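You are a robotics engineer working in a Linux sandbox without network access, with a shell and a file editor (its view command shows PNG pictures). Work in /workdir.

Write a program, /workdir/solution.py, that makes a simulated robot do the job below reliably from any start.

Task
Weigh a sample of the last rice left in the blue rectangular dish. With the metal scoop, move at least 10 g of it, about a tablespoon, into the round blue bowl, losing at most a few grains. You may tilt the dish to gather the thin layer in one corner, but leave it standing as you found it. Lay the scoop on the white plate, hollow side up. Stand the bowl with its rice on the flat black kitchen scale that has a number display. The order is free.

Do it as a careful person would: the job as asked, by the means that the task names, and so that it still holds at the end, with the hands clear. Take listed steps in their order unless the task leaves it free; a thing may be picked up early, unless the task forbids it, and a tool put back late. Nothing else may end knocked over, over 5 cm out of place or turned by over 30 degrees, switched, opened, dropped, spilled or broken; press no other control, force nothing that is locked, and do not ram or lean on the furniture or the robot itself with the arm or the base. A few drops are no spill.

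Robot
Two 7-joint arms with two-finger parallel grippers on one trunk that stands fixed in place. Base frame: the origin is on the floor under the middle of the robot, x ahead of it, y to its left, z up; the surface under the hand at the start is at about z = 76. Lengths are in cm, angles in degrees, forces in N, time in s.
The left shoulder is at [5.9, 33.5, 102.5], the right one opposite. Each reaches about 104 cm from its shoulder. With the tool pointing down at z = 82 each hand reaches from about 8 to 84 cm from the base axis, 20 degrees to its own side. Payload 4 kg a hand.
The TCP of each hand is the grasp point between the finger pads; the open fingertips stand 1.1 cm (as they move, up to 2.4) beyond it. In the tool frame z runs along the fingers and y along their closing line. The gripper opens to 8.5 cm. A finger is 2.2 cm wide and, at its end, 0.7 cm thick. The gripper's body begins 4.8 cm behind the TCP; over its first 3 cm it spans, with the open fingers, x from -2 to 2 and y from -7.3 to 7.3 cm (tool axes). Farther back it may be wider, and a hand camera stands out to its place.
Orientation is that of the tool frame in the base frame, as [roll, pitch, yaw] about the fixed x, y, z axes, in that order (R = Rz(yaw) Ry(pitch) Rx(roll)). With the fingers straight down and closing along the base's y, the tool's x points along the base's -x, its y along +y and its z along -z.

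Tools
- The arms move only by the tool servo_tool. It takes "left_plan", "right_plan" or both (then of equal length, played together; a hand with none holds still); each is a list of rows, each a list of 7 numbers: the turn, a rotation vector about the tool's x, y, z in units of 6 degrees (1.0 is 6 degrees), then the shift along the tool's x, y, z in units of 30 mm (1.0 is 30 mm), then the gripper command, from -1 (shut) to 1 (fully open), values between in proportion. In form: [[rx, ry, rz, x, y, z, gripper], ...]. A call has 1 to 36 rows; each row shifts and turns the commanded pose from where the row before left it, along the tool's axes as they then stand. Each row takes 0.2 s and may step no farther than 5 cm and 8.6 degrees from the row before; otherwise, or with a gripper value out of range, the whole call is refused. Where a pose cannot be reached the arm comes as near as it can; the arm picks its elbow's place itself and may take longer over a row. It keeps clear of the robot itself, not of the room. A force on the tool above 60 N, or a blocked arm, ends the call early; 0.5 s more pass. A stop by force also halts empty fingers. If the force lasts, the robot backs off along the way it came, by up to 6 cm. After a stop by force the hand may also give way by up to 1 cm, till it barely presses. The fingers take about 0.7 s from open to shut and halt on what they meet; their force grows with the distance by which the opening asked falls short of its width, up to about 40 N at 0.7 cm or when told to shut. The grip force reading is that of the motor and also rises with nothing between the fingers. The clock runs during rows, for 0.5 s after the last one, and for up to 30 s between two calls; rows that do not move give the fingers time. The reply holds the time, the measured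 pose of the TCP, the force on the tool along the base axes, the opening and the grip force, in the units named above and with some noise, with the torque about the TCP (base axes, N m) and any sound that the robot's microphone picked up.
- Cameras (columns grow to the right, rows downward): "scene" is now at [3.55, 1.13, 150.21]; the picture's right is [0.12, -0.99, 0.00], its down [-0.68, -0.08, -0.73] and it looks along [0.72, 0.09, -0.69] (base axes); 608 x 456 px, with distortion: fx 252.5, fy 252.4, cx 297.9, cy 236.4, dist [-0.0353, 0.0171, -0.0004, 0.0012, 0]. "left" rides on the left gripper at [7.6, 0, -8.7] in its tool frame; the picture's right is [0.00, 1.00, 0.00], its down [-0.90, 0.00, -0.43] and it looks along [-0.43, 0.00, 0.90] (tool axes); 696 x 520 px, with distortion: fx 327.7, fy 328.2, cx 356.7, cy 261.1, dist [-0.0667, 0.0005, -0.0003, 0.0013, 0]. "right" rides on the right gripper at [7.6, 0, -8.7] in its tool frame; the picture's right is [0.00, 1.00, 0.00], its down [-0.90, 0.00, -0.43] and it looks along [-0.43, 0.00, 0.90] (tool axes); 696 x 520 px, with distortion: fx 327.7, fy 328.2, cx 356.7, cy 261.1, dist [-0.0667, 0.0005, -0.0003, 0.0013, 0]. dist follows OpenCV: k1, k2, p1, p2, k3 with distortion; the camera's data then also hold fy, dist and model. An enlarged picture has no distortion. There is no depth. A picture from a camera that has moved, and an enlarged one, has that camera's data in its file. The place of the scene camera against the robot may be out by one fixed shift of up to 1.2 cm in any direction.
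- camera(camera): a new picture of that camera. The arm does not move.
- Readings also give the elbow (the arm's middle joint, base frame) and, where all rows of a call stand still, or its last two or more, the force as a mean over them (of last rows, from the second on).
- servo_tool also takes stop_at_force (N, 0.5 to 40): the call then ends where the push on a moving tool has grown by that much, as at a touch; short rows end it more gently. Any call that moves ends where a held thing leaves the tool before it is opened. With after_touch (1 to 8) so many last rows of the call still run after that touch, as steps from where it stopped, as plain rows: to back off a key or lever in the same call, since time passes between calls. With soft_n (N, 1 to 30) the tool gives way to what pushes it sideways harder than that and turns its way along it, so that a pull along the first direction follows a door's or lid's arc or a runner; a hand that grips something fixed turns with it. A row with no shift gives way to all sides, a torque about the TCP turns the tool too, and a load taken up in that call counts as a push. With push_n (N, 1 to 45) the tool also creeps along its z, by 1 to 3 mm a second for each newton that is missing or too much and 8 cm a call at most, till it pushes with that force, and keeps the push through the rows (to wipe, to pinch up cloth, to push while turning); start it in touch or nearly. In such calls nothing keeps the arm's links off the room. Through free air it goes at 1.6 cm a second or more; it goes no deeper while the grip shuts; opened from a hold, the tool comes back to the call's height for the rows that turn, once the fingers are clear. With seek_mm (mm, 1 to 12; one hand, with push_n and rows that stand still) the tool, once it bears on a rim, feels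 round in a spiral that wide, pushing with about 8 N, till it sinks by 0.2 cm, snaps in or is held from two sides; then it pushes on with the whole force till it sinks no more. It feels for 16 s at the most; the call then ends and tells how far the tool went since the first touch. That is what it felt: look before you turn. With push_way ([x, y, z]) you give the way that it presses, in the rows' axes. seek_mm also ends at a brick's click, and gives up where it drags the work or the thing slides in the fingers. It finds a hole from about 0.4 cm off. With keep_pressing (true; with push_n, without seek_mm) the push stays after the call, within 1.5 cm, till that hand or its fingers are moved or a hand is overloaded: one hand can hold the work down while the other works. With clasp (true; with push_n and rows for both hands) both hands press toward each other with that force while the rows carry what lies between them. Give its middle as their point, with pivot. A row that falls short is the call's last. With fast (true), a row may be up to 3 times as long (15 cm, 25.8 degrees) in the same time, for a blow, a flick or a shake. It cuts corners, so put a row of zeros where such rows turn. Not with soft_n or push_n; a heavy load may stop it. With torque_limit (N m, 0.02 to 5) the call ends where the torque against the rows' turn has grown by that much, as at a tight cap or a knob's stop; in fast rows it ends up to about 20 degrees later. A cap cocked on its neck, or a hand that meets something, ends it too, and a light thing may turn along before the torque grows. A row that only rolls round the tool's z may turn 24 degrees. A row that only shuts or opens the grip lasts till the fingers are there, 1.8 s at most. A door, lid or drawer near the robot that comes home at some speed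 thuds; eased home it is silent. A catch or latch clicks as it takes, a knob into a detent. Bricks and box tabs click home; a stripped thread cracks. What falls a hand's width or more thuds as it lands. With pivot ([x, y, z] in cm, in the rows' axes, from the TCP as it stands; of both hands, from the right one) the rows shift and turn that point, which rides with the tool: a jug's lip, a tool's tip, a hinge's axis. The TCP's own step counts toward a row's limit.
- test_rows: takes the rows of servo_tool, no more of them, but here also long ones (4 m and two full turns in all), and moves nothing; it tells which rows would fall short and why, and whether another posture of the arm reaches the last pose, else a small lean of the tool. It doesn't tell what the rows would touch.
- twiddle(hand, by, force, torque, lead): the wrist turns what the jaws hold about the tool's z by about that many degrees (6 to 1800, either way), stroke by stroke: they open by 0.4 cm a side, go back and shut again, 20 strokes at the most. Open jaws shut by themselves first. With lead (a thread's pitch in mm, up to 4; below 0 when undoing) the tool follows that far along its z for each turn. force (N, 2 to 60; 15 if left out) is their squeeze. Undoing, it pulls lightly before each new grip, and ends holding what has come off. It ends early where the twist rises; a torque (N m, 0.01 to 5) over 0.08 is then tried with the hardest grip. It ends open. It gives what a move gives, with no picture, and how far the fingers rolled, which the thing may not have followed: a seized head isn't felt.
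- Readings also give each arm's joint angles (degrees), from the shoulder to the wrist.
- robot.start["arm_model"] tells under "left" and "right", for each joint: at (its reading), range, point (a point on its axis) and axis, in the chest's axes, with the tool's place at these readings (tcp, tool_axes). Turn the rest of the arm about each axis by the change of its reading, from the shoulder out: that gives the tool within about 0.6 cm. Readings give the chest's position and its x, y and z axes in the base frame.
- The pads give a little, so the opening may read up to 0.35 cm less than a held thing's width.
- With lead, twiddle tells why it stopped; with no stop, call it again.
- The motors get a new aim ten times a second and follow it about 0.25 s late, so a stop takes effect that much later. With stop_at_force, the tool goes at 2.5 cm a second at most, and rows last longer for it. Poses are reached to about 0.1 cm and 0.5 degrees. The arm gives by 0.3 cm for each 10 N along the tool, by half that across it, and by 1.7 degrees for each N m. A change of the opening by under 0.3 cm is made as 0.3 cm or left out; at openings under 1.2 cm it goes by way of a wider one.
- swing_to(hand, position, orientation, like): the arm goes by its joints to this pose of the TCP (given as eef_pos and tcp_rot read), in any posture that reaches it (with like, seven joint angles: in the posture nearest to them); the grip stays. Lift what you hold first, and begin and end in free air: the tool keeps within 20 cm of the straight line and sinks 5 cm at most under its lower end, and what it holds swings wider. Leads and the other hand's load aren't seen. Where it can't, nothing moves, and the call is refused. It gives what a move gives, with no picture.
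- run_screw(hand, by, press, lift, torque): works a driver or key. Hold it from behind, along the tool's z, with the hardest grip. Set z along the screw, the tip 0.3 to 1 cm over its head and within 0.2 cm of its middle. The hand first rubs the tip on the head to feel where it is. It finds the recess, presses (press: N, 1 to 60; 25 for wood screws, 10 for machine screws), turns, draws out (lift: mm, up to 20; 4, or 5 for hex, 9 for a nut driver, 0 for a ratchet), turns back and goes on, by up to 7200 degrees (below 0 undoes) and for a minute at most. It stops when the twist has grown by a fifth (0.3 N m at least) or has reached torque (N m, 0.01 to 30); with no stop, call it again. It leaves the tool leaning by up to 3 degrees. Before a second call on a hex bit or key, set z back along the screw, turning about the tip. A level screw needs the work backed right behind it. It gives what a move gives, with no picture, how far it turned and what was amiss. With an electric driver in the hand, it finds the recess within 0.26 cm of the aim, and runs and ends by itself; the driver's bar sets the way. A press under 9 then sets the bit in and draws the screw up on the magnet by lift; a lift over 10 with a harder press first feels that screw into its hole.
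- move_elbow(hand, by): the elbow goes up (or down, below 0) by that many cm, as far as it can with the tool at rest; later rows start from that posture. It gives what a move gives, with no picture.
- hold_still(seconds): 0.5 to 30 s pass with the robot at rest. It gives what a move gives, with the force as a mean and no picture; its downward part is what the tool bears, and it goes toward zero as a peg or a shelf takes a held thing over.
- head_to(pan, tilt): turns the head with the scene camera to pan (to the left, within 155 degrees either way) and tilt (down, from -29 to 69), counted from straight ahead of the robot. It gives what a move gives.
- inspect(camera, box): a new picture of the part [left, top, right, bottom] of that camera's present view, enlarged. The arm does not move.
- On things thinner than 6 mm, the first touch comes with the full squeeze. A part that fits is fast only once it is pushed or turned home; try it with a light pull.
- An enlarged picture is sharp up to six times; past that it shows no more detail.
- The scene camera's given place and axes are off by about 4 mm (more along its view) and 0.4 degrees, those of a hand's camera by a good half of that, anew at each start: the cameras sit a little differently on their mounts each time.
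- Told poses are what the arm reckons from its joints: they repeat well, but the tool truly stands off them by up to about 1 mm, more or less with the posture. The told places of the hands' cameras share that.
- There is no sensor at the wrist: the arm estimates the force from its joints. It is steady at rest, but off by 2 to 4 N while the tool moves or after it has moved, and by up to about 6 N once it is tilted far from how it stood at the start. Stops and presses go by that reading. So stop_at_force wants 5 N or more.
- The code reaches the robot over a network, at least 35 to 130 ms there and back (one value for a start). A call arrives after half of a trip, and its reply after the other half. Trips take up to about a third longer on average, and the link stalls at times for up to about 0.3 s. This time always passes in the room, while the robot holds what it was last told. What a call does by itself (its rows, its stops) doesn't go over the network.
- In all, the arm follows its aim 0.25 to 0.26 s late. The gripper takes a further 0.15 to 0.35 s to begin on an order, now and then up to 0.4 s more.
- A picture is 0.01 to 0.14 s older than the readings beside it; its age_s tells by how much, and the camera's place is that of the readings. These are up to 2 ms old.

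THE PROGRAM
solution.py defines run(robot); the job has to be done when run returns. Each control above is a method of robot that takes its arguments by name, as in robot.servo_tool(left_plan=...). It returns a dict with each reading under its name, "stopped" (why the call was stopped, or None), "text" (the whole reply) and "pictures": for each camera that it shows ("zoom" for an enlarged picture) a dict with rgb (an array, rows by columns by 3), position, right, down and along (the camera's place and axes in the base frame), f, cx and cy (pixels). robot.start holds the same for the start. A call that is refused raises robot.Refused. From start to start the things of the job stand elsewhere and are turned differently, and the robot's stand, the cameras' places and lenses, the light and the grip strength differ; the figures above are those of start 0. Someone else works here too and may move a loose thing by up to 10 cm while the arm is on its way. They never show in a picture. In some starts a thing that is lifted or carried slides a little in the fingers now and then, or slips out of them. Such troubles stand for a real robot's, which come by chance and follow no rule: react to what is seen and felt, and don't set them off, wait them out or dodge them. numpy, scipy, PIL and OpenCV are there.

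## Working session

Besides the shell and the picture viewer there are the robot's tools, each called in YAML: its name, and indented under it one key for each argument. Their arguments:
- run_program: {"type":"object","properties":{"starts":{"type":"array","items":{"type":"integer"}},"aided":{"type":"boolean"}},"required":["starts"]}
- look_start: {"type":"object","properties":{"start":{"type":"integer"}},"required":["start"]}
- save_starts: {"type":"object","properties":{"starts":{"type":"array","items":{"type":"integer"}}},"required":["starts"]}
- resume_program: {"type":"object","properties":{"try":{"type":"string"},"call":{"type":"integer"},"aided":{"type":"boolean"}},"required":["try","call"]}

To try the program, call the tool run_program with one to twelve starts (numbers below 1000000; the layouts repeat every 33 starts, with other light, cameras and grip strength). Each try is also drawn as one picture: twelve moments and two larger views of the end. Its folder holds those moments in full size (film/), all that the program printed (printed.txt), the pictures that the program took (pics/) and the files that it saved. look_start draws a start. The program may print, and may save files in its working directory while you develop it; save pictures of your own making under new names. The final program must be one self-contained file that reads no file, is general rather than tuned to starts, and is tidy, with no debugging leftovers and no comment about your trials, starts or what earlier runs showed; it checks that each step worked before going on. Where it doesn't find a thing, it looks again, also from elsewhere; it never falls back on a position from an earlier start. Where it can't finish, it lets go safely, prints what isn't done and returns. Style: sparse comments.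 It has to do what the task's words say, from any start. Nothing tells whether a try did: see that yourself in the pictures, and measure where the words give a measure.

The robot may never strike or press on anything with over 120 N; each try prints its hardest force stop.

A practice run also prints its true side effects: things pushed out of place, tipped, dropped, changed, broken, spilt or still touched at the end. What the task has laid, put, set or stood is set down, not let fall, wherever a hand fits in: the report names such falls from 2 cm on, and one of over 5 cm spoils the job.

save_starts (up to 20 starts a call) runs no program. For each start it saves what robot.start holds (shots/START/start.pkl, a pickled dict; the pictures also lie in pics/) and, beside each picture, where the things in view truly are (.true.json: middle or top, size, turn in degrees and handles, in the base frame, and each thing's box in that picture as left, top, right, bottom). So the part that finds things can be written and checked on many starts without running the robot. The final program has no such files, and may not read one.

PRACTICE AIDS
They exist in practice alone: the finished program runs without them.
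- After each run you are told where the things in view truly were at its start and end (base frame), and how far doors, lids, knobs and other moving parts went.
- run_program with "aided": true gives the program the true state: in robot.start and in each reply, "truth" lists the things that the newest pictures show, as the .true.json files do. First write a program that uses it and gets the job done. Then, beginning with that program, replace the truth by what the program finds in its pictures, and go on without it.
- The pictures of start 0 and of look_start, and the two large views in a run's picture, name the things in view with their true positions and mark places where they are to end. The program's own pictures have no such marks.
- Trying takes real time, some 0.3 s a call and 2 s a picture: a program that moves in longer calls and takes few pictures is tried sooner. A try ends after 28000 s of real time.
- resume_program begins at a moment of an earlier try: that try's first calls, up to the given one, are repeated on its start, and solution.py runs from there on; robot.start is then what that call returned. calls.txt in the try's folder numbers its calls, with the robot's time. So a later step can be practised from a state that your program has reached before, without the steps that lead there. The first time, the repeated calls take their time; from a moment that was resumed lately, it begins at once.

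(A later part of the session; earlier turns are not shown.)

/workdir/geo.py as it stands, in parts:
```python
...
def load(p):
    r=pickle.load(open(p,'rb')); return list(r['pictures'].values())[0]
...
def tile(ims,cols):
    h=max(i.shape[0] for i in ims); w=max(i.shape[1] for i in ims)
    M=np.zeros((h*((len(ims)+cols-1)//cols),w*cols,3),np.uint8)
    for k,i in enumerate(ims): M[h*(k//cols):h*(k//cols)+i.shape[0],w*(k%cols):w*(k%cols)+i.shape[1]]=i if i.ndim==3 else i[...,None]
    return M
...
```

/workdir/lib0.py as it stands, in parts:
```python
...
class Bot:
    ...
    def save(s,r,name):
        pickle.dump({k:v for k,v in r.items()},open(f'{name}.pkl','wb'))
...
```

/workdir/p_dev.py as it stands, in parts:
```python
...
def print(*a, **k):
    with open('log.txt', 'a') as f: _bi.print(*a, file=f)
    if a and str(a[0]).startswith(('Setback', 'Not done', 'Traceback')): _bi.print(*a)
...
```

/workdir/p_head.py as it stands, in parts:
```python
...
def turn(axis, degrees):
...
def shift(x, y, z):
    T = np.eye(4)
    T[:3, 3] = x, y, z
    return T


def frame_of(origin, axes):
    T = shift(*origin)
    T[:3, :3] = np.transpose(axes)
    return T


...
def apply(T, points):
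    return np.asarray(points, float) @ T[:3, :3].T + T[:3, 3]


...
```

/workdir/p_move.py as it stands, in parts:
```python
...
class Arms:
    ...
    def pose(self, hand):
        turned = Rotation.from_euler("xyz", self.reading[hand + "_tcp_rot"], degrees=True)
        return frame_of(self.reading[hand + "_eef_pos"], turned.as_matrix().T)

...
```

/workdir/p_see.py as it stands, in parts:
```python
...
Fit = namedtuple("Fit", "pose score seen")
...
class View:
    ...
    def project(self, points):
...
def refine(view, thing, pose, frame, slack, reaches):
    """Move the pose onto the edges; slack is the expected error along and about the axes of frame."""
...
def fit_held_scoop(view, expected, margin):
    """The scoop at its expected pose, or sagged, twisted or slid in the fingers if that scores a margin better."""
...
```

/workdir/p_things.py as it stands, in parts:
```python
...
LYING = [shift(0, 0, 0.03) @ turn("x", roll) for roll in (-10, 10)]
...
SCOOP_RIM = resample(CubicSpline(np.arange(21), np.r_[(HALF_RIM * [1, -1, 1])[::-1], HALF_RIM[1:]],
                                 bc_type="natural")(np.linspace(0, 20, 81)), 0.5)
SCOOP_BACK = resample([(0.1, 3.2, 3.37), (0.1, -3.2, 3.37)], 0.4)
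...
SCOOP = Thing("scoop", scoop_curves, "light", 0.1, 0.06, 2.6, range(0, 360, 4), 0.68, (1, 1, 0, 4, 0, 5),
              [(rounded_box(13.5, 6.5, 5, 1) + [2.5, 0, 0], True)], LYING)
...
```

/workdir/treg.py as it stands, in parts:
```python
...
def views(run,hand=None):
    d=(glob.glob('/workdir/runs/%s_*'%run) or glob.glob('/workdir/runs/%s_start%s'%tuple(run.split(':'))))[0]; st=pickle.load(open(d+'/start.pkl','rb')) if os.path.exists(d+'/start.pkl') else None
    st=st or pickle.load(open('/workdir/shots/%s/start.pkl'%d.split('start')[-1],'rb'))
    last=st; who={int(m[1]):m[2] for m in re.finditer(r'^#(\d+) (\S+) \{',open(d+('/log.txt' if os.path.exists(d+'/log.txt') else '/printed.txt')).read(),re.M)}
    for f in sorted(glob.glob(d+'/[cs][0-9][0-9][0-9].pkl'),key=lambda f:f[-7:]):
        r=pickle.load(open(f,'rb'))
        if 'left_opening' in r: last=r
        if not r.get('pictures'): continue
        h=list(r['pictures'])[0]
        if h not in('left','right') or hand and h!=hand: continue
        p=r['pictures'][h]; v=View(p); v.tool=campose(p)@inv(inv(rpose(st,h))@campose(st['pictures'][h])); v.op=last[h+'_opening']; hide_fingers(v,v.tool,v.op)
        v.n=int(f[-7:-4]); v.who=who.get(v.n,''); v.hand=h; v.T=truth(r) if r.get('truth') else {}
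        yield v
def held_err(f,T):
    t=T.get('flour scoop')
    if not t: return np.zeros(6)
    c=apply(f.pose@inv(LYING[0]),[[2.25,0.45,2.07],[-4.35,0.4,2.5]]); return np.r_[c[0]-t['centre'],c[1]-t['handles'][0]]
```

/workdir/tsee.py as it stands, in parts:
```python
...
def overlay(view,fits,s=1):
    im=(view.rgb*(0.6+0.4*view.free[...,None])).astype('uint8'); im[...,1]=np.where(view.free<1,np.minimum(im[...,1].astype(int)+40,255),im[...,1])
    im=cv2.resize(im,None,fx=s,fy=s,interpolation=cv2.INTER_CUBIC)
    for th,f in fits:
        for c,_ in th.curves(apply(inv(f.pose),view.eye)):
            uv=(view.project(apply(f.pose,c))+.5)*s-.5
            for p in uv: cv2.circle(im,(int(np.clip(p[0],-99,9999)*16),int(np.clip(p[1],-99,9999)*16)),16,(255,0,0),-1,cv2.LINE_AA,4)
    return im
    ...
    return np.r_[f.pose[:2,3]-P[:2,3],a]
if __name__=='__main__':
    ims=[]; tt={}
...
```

```bash
cd /workdir && cat > t9.py <<'EOF'
from treg import *
import itertools
from multiprocessing import Pool
HANDLE = shift(-4.0, 0, 2.24) @ turn("y", 5.1)
def edge_maps(image, free, contrast, bins, width):
    gx, gy = (cv2.Sobel(image, -1, *d) / (4 * contrast) for d in ((1, 0), (0, 1)))
    size, angle = cv2.cartToPolar(gx, gy)
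    size = np.minimum(size, 1) * (free > 0.99)
    direction = np.round(angle * bins / np.pi).astype(np.int16) % bins
    maps = np.array([cv2.dilate(size * (direction == k), np.ones((width, width))) for k in range(bins)])
    maps = np.maximum(maps, 0.8 * np.maximum(np.roll(maps, 1, 0), np.roll(maps, -1, 0)))
    maps -= maps.mean(0)
    maps[:, free < 0.99] = 0.2
    return maps
def jaws_of(tool, scoop):
    handle = scoop @ HANDLE
    x = handle[:3,0] - tool[:3,1]*(handle[:3,0]@tool[:3,1]); x/=norm(x)
    y = tool[:3,1]*np.sign(tool[:3,1]@handle[:3,1])
    return frame_of(handle[:3,3], [x,y,np.cross(x,y)])
G=np.array(list(itertools.product(np.arange(-2,2.1,.5),np.arange(-2,1.1,.5),range(-21,61,3),range(-48,49,8))))
GT=np.tile(np.eye(4),(len(G),1,1)); GT[:,:3,:3]=Rotation.from_euler('YX',G[:,2:],degrees=True).as_matrix(); GT[:,0,3]=G[:,0]; GT[:,2,3]=G[:,1]
def state(jaws,first,pose):
    D=inv(jaws)@pose@inv(first)@jaws
    return np.r_[D[0,3],D[2,3],Rotation.from_matrix(D[:3,:3]).as_euler('YXZ',degrees=True)[:2]]
SC=np.array([1,1,15,25])
def candidates(view, first, last, K=12):
    jaws=jaws_of(view.tool,first); local=inv(jaws)@first; s0=state(jaws,first,last)
    maps=edge_maps(view.channels['light'],cv2.erode(view.free,np.ones((3,3))),0.1,12,9)
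    pts=np.vstack([SCOOP_RIM[::2],SCOOP_BACK[::2]]); al=np.vstack([np.gradient(SCOOP_RIM,axis=0)[::2],np.gradient(SCOOP_BACK,axis=0)[::2]])
    P=jaws@GT@local
    a,b=(view.project(np.einsum('nij,pj->npi',P[:,:3,:3],p)+P[:,None,:3,3]) for p in (pts,pts+0.1*al))
    k=np.round(np.arctan2(*(b-a).transpose(2,0,1)*[[[1]],[[-1]]])*12/np.pi).astype(int)%12
    u,v=np.clip(np.round(a).astype(int),0,np.array(view.free.shape[::-1])-1).transpose(2,0,1)
    sc=maps[k,v,u].mean(1)-0.02*norm((G-s0)/SC,axis=1)
    starts=[last]
    for _ in range(K):
        i=sc.argmax(); starts.append(P[i]); sc[norm((G-G[i])/[.5,.5,3,8],axis=1)<1.8]=-9
    out=[]
    for j,st in enumerate(starts):
        f=refine(view,SCOOP,st,jaws_of(view.tool,st),[0.7,0.15,0.5,8,6,1.5],(7,5,3,2))
        out.append((f,state(jaws,first,f.pose),s0))
    return out
def first_from_truth(v):
    t=v.T['flour scoop']; c=np.array(t['centre']); h=np.array(t['handles'][0]); yaw=np.degrees(np.arctan2(*(c-h)[1::-1]))
    roll=-10 if t['tilt']<10 else 10
    R=turn('z',yaw)@turn('x',roll); 
    return shift(*c-apply(R@inv(LYING[0]),[2.25,0.45,2.07]))@R
def job(run):
    out=[]; first=None
    for v in views(run,'left'):
        if not 1.4<v.op<2.35 or 'flour scoop' not in v.T: first=None; continue
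        if first is None:
            if v.T['flour scoop']['centre'][2]>78.4: continue
            e=first_from_truth(v); first=inv(v.tool)@fit_held_scoop(v,e,0).pose; last=old=first; new=True
        t0=time.process_time(); C=candidates(v,v.tool@first,v.tool@last); t1=time.process_time()
        f,s,s0=max(C,key=lambda c:c[0].score-0.04*norm((c[1]-c[2])/SC))
        fo=fit_held_scoop(v,v.tool@last,0.13)
        errs=[norm(held_err(c[0],v.T)) for c in C]
        out.append((run,v.n,v.op,f.score,s,norm(held_err(f,v.T)),fo.score,norm(held_err(fo,v.T)),min(errs),t1-t0,[(c[0].score,c[1],c[2],e) for c,e in zip(C,errs)]))
        last=inv(v.tool)@(f.pose if norm(held_err(f,v.T))<1 else C[int(np.argmin(errs))][0].pose)
    return out
if __name__=='__main__':
    runs=[d.split('/')[-1].replace('_start',':') for r in ('018','019','020','021') for d in sorted(glob.glob('/workdir/runs/%s_*'%r))]
    with Pool(2) as p: R=sum(p.map(job,runs),[])
    pickle.dump(R,open('t9.pkl','wb'))
    for r in R:
        if r[5]>0.8 or r[7]>0.8 or r[3]<0.7: print(*r[:3],'new %.2f'%r[3],r[4],'err %.1f | old %.2f err %.1f | best %.1f  %.1fs'%r[5:10])
    print(len(R),'mean err new %.2f old %.2f'%(np.mean([r[5] for r in R]),np.mean([r[7] for r in R])))
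EOF
nproc; timeout 570 python3 t9.py
```

```text
2
018:9 23 2.16 new 0.84 [ 0.  -0.4 -2.1 -0.9] err 0.9 | old 0.96 err 0.7 | best 0.7  0.6s
018:9 29 2.16 new 0.81 [ 0.1 -0.2 -0.7 -0.2] err 0.8 | old 0.93 err 0.8 | best 0.5  0.7s
018:9 33 2.16 new 0.83 [ 0.1 -0.1 -0.4 -1. ] err 0.8 | old 0.95 err 0.8 | best 0.8  0.6s
018:9 36 2.16 new 0.85 [ 0.1 -0.3 -1.2  0.1] err 0.9 | old 0.98 err 0.8 | best 0.8  0.6s
018:9 40 2.16 new 0.79 [-0.  -0.3 -1.4  0.1] err 0.8 | old 0.92 err 0.8 | best 0.5  0.6s
018:9 42 2.16 new 0.82 [ 0.1 -0.3 -1.   0.8] err 1.0 | old 0.92 err 0.9 | best 0.5  0.6s
018:9 46 2.16 new 0.85 [ 0.  -0.  -0.3 -0.5] err 0.8 | old 0.97 err 0.8 | best 0.6  0.5s
018:9 55 2.16 new 0.87 [ 0.1 -0.3 -1.   1. ] err 1.0 | old 0.98 err 0.8 | best 0.5  0.6s
018:9 59 2.16 new 0.84 [ 0.1 -0.1 -0.4  0.5] err 0.8 | old 0.94 err 0.8 | best 0.6  0.6s
018:9 64 2.11 new 0.82 [ 0.1 -0.2 -0.9  1.8] err 1.0 | old 0.94 err 0.9 | best 0.7  0.7s
019:71 46 2.04 new 0.68 [-0.  -0.2 -3.6  3.3] err 0.2 | old 0.69 err 0.2 | best 0.2  0.6s
019:72 9 1.95 new 0.86 [ 0.  -0.  -0.3 -0. ] err 0.9 | old 0.99 err 0.9 | best 0.3  0.8s
019:72 12 1.95 new 0.83 [-0.  -0.1 -0.8 -0.9] err 0.9 | old 0.95 err 0.9 | best 0.7  0.6s
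019:72 16 1.95 new 0.81 [-0.  -0.  -0.6  0.2] err 0.9 | old 0.94 err 0.9 | best 0.5  0.7s
019:72 18 1.95 new 0.80 [-0.  -0.1 -0.9  0.1] err 0.9 | old 0.92 err 0.9 | best 0.6  0.7s
019:72 22 1.95 new 0.78 [-0.3 -0.1 -1.1 -1.3] err 1.0 | old 0.87 err 1.0 | best 0.4  0.6s
019:72 35 1.92 new 0.81 [-0.1  0.1  6.4 -0.3] err 1.1 | old 0.89 err 0.6 | best 0.5  0.7s
019:72 40 1.92 new 0.85 [-0.1 -0.   7.3  2.5] err 0.9 | old 0.85 err 0.9 | best 0.3  0.7s
019:81 35 1.99 new 0.82 [ 0.  -0.3  9.   1.1] err 0.9 | old 0.92 err 0.7 | best 0.6  0.6s
019:81 50 1.96 new 0.83 [-0.1 -0.4  7.6  3.1] err 0.9 | old 0.93 err 0.7 | best 0.6  0.6s
019:88 12 1.79 new 0.72 [-0.1 -0.8 22.8 -6.6] err 0.9 | old 0.75 err 0.8 | best 0.9  0.6s
019:88 28 2.0 new 0.67 [ -1.    0.7 -14.2   4.7] err 3.6 | old 0.77 err 0.5 | best 0.9  0.6s
019:88 32 2.0 new 0.73 [ 0.2 -1.1 10.1 -0.8] err 1.1 | old 0.74 err 1.0 | best 1.1  0.6s
019:88 34 2.03 new 0.78 [ 0.2 -1.1 10.2 -0.3] err 1.0 | old 0.89 err 0.8 | best 0.8  0.6s
019:88 38 2.0 new 0.76 [ 0.3 -1.3 10.3  0.2] err 1.0 | old 0.83 err 0.8 | best 0.5  0.6s
019:93 22 2.04 new 0.77 [-0.1 -0.5 -4.8  0.2] err 0.7 | old 0.74 err 0.8 | best 0.3  0.7s
020:102 22 1.97 new 0.81 [-0.1  0.2  0.9 -2.2] err 0.9 | old 0.93 err 0.7 | best 0.7  0.5s
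020:106 29 1.88 new 0.67 [-1.5  1.4 -4.2 15.9] err 3.1 | old 0.65 err 0.8 | best 0.5  0.5s
020:107 12 2.05 new 0.51 [ 0.2  0.3 -6.1 11.8] err 3.5 | old 0.81 err 0.5 | best 2.5  0.5s
020:107 14 2.05 new 0.72 [-1.6  1.6  8.1  0.4] err 4.2 | old 0.77 err 2.7 | best 1.3  0.6s
020:107 18 2.05 new 0.67 [-0.1 -1.3  8.5 -1. ] err 0.9 | old 0.80 err 0.5 | best 0.9  0.6s
020:111 16 1.76 new 0.70 [-0.5 -0.9 16.3 -8.6] err 0.6 | old 0.70 err 1.9 | best 0.6  0.6s
020:111 18 1.73 new 0.61 [-0.5 -0.8 16.7 -7.3] err 0.5 | old 0.75 err 0.5 | best 0.5  0.6s
020:116 9 1.96 new 0.87 [ 0.1 -0.1 -0.2  0.2] err 0.9 | old 0.99 err 0.8 | best 0.6  0.7s
020:116 16 1.96 new 0.78 [-0.1 -0.4  6.1  1.3] err 0.9 | old 0.78 err 0.6 | best 0.3  0.5s
020:116 18 1.93 new 0.77 [-0.  -0.6  7.5  3.9] err 1.1 | old 0.84 err 1.2 | best 0.4  0.6s
020:116 31 1.93 new 0.81 [-0.2 -0.3  7.6  5.6] err 0.8 | old 0.94 err 0.8 | best 0.4  0.5s
020:116 35 1.93 new 0.77 [-0.1 -0.5  7.2  5.1] err 1.0 | old 0.90 err 0.6 | best 0.3  0.6s
020:116 42 1.93 new 0.69 [-0.2 -0.2  7.3  7.5] err 0.6 | old 0.81 err 0.6 | best 0.3  0.5s
020:116 53 1.93 new 0.78 [-0.2 -0.2  7.5  6.9] err 0.8 | old 0.88 err 0.8 | best 0.4  0.5s
020:122 29 1.63 new 0.62 [ -0.   -1.4   7.7 -10.5] err 0.4 | old 0.74 err 0.4 | best 0.4  0.5s
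020:99 16 2.05 new 0.80 [-0.1 -0.3  5.3  1.1] err 0.5 | old 0.78 err 1.1 | best 0.5  0.5s
021:107 46 2.13 new 0.79 [ 0.2 -1.2 13.1  9.7] err 0.8 | old 0.82 err 0.6 | best 0.8  0.5s
021:111 23 2.16 new 0.51 [ -0.9   0.2 -13.1  31.1] err 8.9 | old 0.78 err 3.7 | best 7.8  0.5s
021:111 25 2.12 new 0.63 [-1.4  0.1 33.  10.7] err 5.6 | old 0.76 err 7.7 | best 1.1  0.6s
021:111 27 2.12 new 0.70 [-1.4 -2.4 16.7 21.9] err 5.1 | old 0.55 err 2.4 | best 0.8  0.5s
021:111 29 2.12 new 0.61 [-1.9 -1.  27.8 -1. ] err 4.7 | old 0.66 err 1.9 | best 0.8  0.6s
021:111 35 2.12 new 0.81 [-1.3 -1.4 47.3  9.2] err 0.7 | old 0.71 err 1.7 | best 0.7  0.6s
021:111 39 2.12 new 0.80 [-1.  -1.8 52.   9.5] err 0.2 | old 0.85 err 2.2 | best 0.2  0.6s
021:111 49 2.12 new 0.73 [-0.4 -2.3 57.6 10.1] err 1.2 | old 0.81 err 1.0 | best 0.7  0.6s
021:93 40 2.12 new 0.85 [-0.1 -0.9  6.8  9.1] err 0.8 | old 0.87 err 0.3 | best 0.2  0.5s
310 mean err new 0.65 old 0.60
```

```bash
cd /workdir && cat > t10.py <<'EOF'
from t9 import *
ims=[]
for run,ns in (('020:107',(12,14)),('020:106',(29,)),('019:88',(28,)),('020:111',(16,18)),('021:111',(23,29))):
    for v in views(run,'left'):
        if v.n in ns:
            t=v.T['flour scoop']; im=overlay(v,[],1)
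            for p in (t['centre'],t['handles'][0]): cv2.circle(im,tuple(int(x) for x in v.project(np.array(p))),3,(255,0,0),-1)
            im=cv2.resize(im[0:440,170:550],None,fx=1.18,fy=1.18,interpolation=cv2.INTER_CUBIC); cv2.putText(im,'%s %d'%(run,v.n),(5,20),0,0.7,(255,0,0),2); ims.append(im)
save('v/a.png',tile(ims,4))
EOF
python3 t10.py
```

```text
(no output)
```

View /workdir/v/a.png

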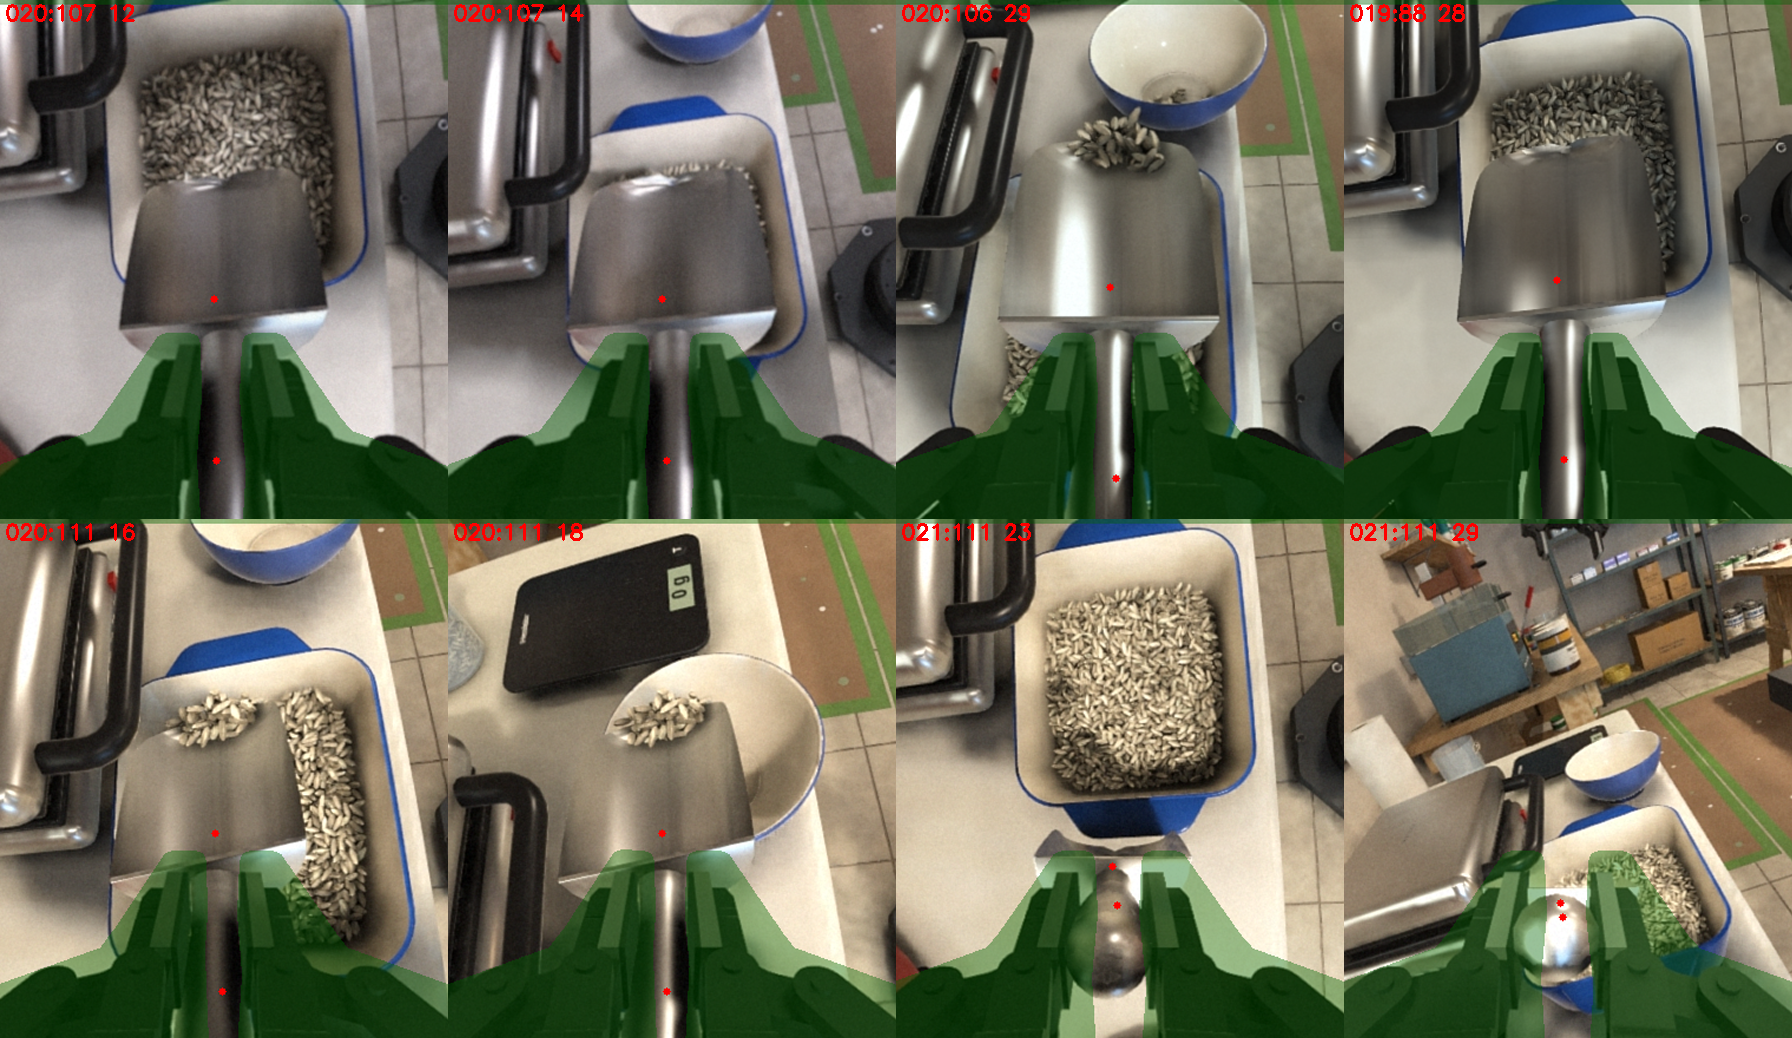

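```bash
cd /workdir && cat > t11.py <<'EOF'
from t9 import *
R=pickle.load(open('t9.pkl','rb'))
for r in R:
    if (r[0],r[1]) in (('020:107',12),('019:88',28),('020:106',29),('020:107',14)):
        print(r[:3])
        for c in r[10]: print('   %.2f'%c[0],c[1],c[2],'%.1f'%c[3])
EOF
python3 t11.py
```

```text
('019:88', 28, 2.0)
   0.61 [-0.2 -0.2 -0.3  0.6] [ 0.  -0.  -0.2 -0. ] 0.9
   0.56 [  0.   -0.7 -13.2  18.6] [ 0.  -0.  -0.2 -0. ] 1.9
   0.62 [  0.8  -1.9 -21.5  10.5] [ 0.  -0.  -0.2 -0. ] 2.4
   0.58 [  0.2  -1.1 -11.    3.6] [ 0.  -0.  -0.2 -0. ] 1.4
   0.49 [ -0.9  -1.  -15.2  24.9] [ 0.  -0.  -0.2 -0. ] 2.4
   0.67 [ -1.    0.7 -14.2   4.7] [ 0.  -0.  -0.2 -0. ] 3.6
   0.56 [ -0.9  -0.1 -18.2  29.3] [ 0.  -0.  -0.2 -0. ] 3.3
   0.57 [  0.1  -1.2 -18.1  21.1] [ 0.  -0.  -0.2 -0. ] 2.1
   0.55 [ -1.1   0.7 -20.7   3. ] [ 0.  -0.  -0.2 -0. ] 4.3
   0.68 [  0.6  -1.6 -20.6  -1.3] [ 0.  -0.  -0.2 -0. ] 2.1
   0.64 [ -0.5   0.8 -20.5  38.3] [ 0.  -0.  -0.2 -0. ] 4.3
   0.62 [-0.3 -0.3 -9.2  4.9] [ 0.  -0.  -0.2 -0. ] 1.7
   0.51 [  1.2  -0.1 -13.9  20.1] [ 0.  -0.  -0.2 -0. ] 2.9
('020:106', 29, 1.88)
   0.59 [-0.4 -0.2  3.9  7.6] [-0.5 -0.5  2.1 12.8] 0.5
   0.49 [ -0.2  -0.7 -16.   30.2] [-0.5 -0.5  2.1 12.8] 1.8
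   0.52 [ -0.5  -0.2 -18.9   1.9] [-0.5 -0.5  2.1 12.8] 2.5
   0.46 [  0.3  -1.4 -20.6  18.9] [-0.5 -0.5  2.1 12.8] 2.3
   0.52 [-1.5  0.9 -9.6 42.9] [-0.5 -0.5  2.1 12.8] 2.9
   0.54 [ -1.2   0.3 -10.7  42.4] [-0.5 -0.5  2.1 12.8] 2.3
   0.56 [-0.6 -0.2 -4.9 21.9] [-0.5 -0.5  2.1 12.8] 1.0
   0.48 [ -0.7   0.2 -19.1  12.5] [-0.5 -0.5  2.1 12.8] 2.9
   0.50 [  0.1  -1.1 -22.4  -6.7] [-0.5 -0.5  2.1 12.8] 2.3
   0.67 [-1.5  1.4 -4.2 15.9] [-0.5 -0.5  2.1 12.8] 3.1
   0.41 [ -2.2  -0.7 -17.5  42.9] [-0.5 -0.5  2.1 12.8] 3.2
   0.57 [ 0.1 -1.3 -9.3 15.2] [-0.5 -0.5  2.1 12.8] 1.7
   0.55 [  0.1  -1.1 -21.4   7.2] [-0.5 -0.5  2.1 12.8] 2.2
('020:107', 12, 2.05)
   0.42 [-0.2  0.   0.  -2.9] [-0.   0.  -0.  -0.9] 2.5
   0.55 [ -0.5  -1.3 -13.8  11.2] [-0.   0.  -0.  -0.9] 2.8
   0.52 [ 0.3  0.1 -8.8 20.7] [-0.   0.  -0.  -0.9] 3.6
   0.51 [ -0.4  -0.6 -11.1  13.6] [-0.   0.  -0.  -0.9] 3.0
   0.52 [ -0.1  -1.9 -18.1  21.3] [-0.   0.  -0.  -0.9] 2.9
   0.51 [ 0.2  0.3 -6.1 11.8] [-0.   0.  -0.  -0.9] 3.5
   0.52 [ 1.4  1.3 -2.1 20.5] [-0.   0.  -0.  -0.9] 4.9
   0.48 [-0.8 -0.2 -9.   4. ] [-0.   0.  -0.  -0.9] 3.3
   0.38 [ 1.2  0.4 -6.3  6.4] [-0.   0.  -0.  -0.9] 4.1
   0.53 [ -0.1  -1.  -14.   21.9] [-0.   0.  -0.  -0.9] 3.1
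   0.54 [-1.1  0.7 -8.5 22.6] [-0.   0.  -0.  -0.9] 4.4
   0.43 [  1.1  -0.5 -13.1   6.8] [-0.   0.  -0.  -0.9] 3.7
   0.44 [ -0.9   0.3 -20.8  39. ] [-0.   0.  -0.  -0.9] 5.2
('020:107', 14, 2.05)
   0.43 [-0.8  0.7  1.8 -2. ] [-0.2  0.   0.  -2.9] 3.3
   0.62 [-0.3 -0.9  2.3  4.2] [-0.2  0.   0.  -2.9] 1.4
   0.67 [-0.1 -1.3  1.2  4.2] [-0.2  0.   0.  -2.9] 1.3
   0.61 [ -0.1  -1.  -14.2  27.5] [-0.2  0.   0.  -2.9] 3.0
   0.54 [-1.1 -0.2  8.  19.2] [-0.2  0.   0.  -2.9] 1.9
   0.72 [-1.6  1.6  8.1  0.4] [-0.2  0.   0.  -2.9] 4.2
   0.68 [-1.6  0.3 -5.4 35.5] [-0.2  0.   0.  -2.9] 4.0
   0.55 [ -1.   -1.5 -17.4  29.8] [-0.2  0.   0.  -2.9] 3.3
   0.46 [  0.5  -2.1 -17.6  30. ] [-0.2  0.   0.  -2.9] 2.9
   0.52 [  0.1  -1.2 -22.3  42.4] [-0.2  0.   0.  -2.9] 3.8
   0.58 [-0.8  1.3  0.1 35.8] [-0.2  0.   0.  -2.9] 4.3
   0.50 [ -1.5  -0.6 -14.5  37.2] [-0.2  0.   0.  -2.9] 4.0
   0.54 [-0.2  0.3 13.3 23. ] [-0.2  0.   0.  -2.9] 1.8
```

```bash
cd /workdir && cat > t11.py <<'EOF'
from t9 import *
ims=[]
for run,n0,n in (('020:107',9,12),('019:88',25,28),('020:106',9,29)):
    for v in views(run,'left'):
        if v.n==n0: first=inv(v.tool)@fit_held_scoop(v,first_from_truth(v),0).pose
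        if v.n==n:
            view=v; F=v.tool@first
            jaws=jaws_of(view.tool,F); local=inv(jaws)@F
            maps=edge_maps(view.channels['light'],cv2.erode(view.free,np.ones((3,3))),0.1,12,9)
            pts=np.vstack([SCOOP_RIM[::2],SCOOP_BACK[::2]]); al=np.vstack([np.gradient(SCOOP_RIM,axis=0)[::2],np.gradient(SCOOP_BACK,axis=0)[::2]])
            P=jaws@GT@local
            a,b=(view.project(np.einsum('nij,pj->npi',P[:,:3,:3],p)+P[:,None,:3,3]) for p in (pts,pts+0.1*al))
            k=np.round(np.arctan2(*(b-a).transpose(2,0,1)*[[[1]],[[-1]]])*12/np.pi).astype(int)%12
            u,w=np.clip(np.round(a).astype(int),0,np.array(view.free.shape[::-1])-1).transpose(2,0,1)
            S=maps[k,w,u]; sc=S.mean(1)
            E=np.array([norm(held_err(Fit(p,0,0),v.T)) for p in P])
            i=sc.argmax(); j=np.where(E<0.9,sc,-9).argmax(); print(run,G[i],sc[i],G[j],sc[j],(sc>sc[j]).sum())
            fo=fit_held_scoop(v,F,0.13); print('   old',state(jaws,F,fo.pose),fo.score)
            for q in (i,j):
                im=cv2.resize(v.rgb,None,fx=2,fy=2)
                for p,s in zip(a[q],S[q]): cv2.circle(im,(int(p[0]*2),int(p[1]*2)),4,(int(255*np.clip(1-2*s,0,1)),int(255*np.clip(2*s,0,1)),0),-1)
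                ims.append(im[100:700,440:1000])
save('v/a.png',tile(ims[::2]+ims[1::2],3))
EOF
python3 t11.py
```

```text
020:107 [ -0.5  -1.5 -15.    8. ] 0.34090912 [ 0. -1. 18.  0.] 0.2107207 262
   old [-0.3 -0.6 15.2  0.7] 0.8129459054938694
019:88 [  0.5  -1.5 -21.   16. ] 0.2975329 [ -0.5  -0.5   3.  -16. ] 0.17751645 981
   old [-0.  -0.2  5.7 -0.5] 0.7739428768152261
020:106 [ -0.5   0.  -18.    0. ] 0.29703552 [-0.5  0.   6.  16. ] 0.2244146 145
   old [ 1.3 -2.8  8.2  7.8] 0.679588541194484
```

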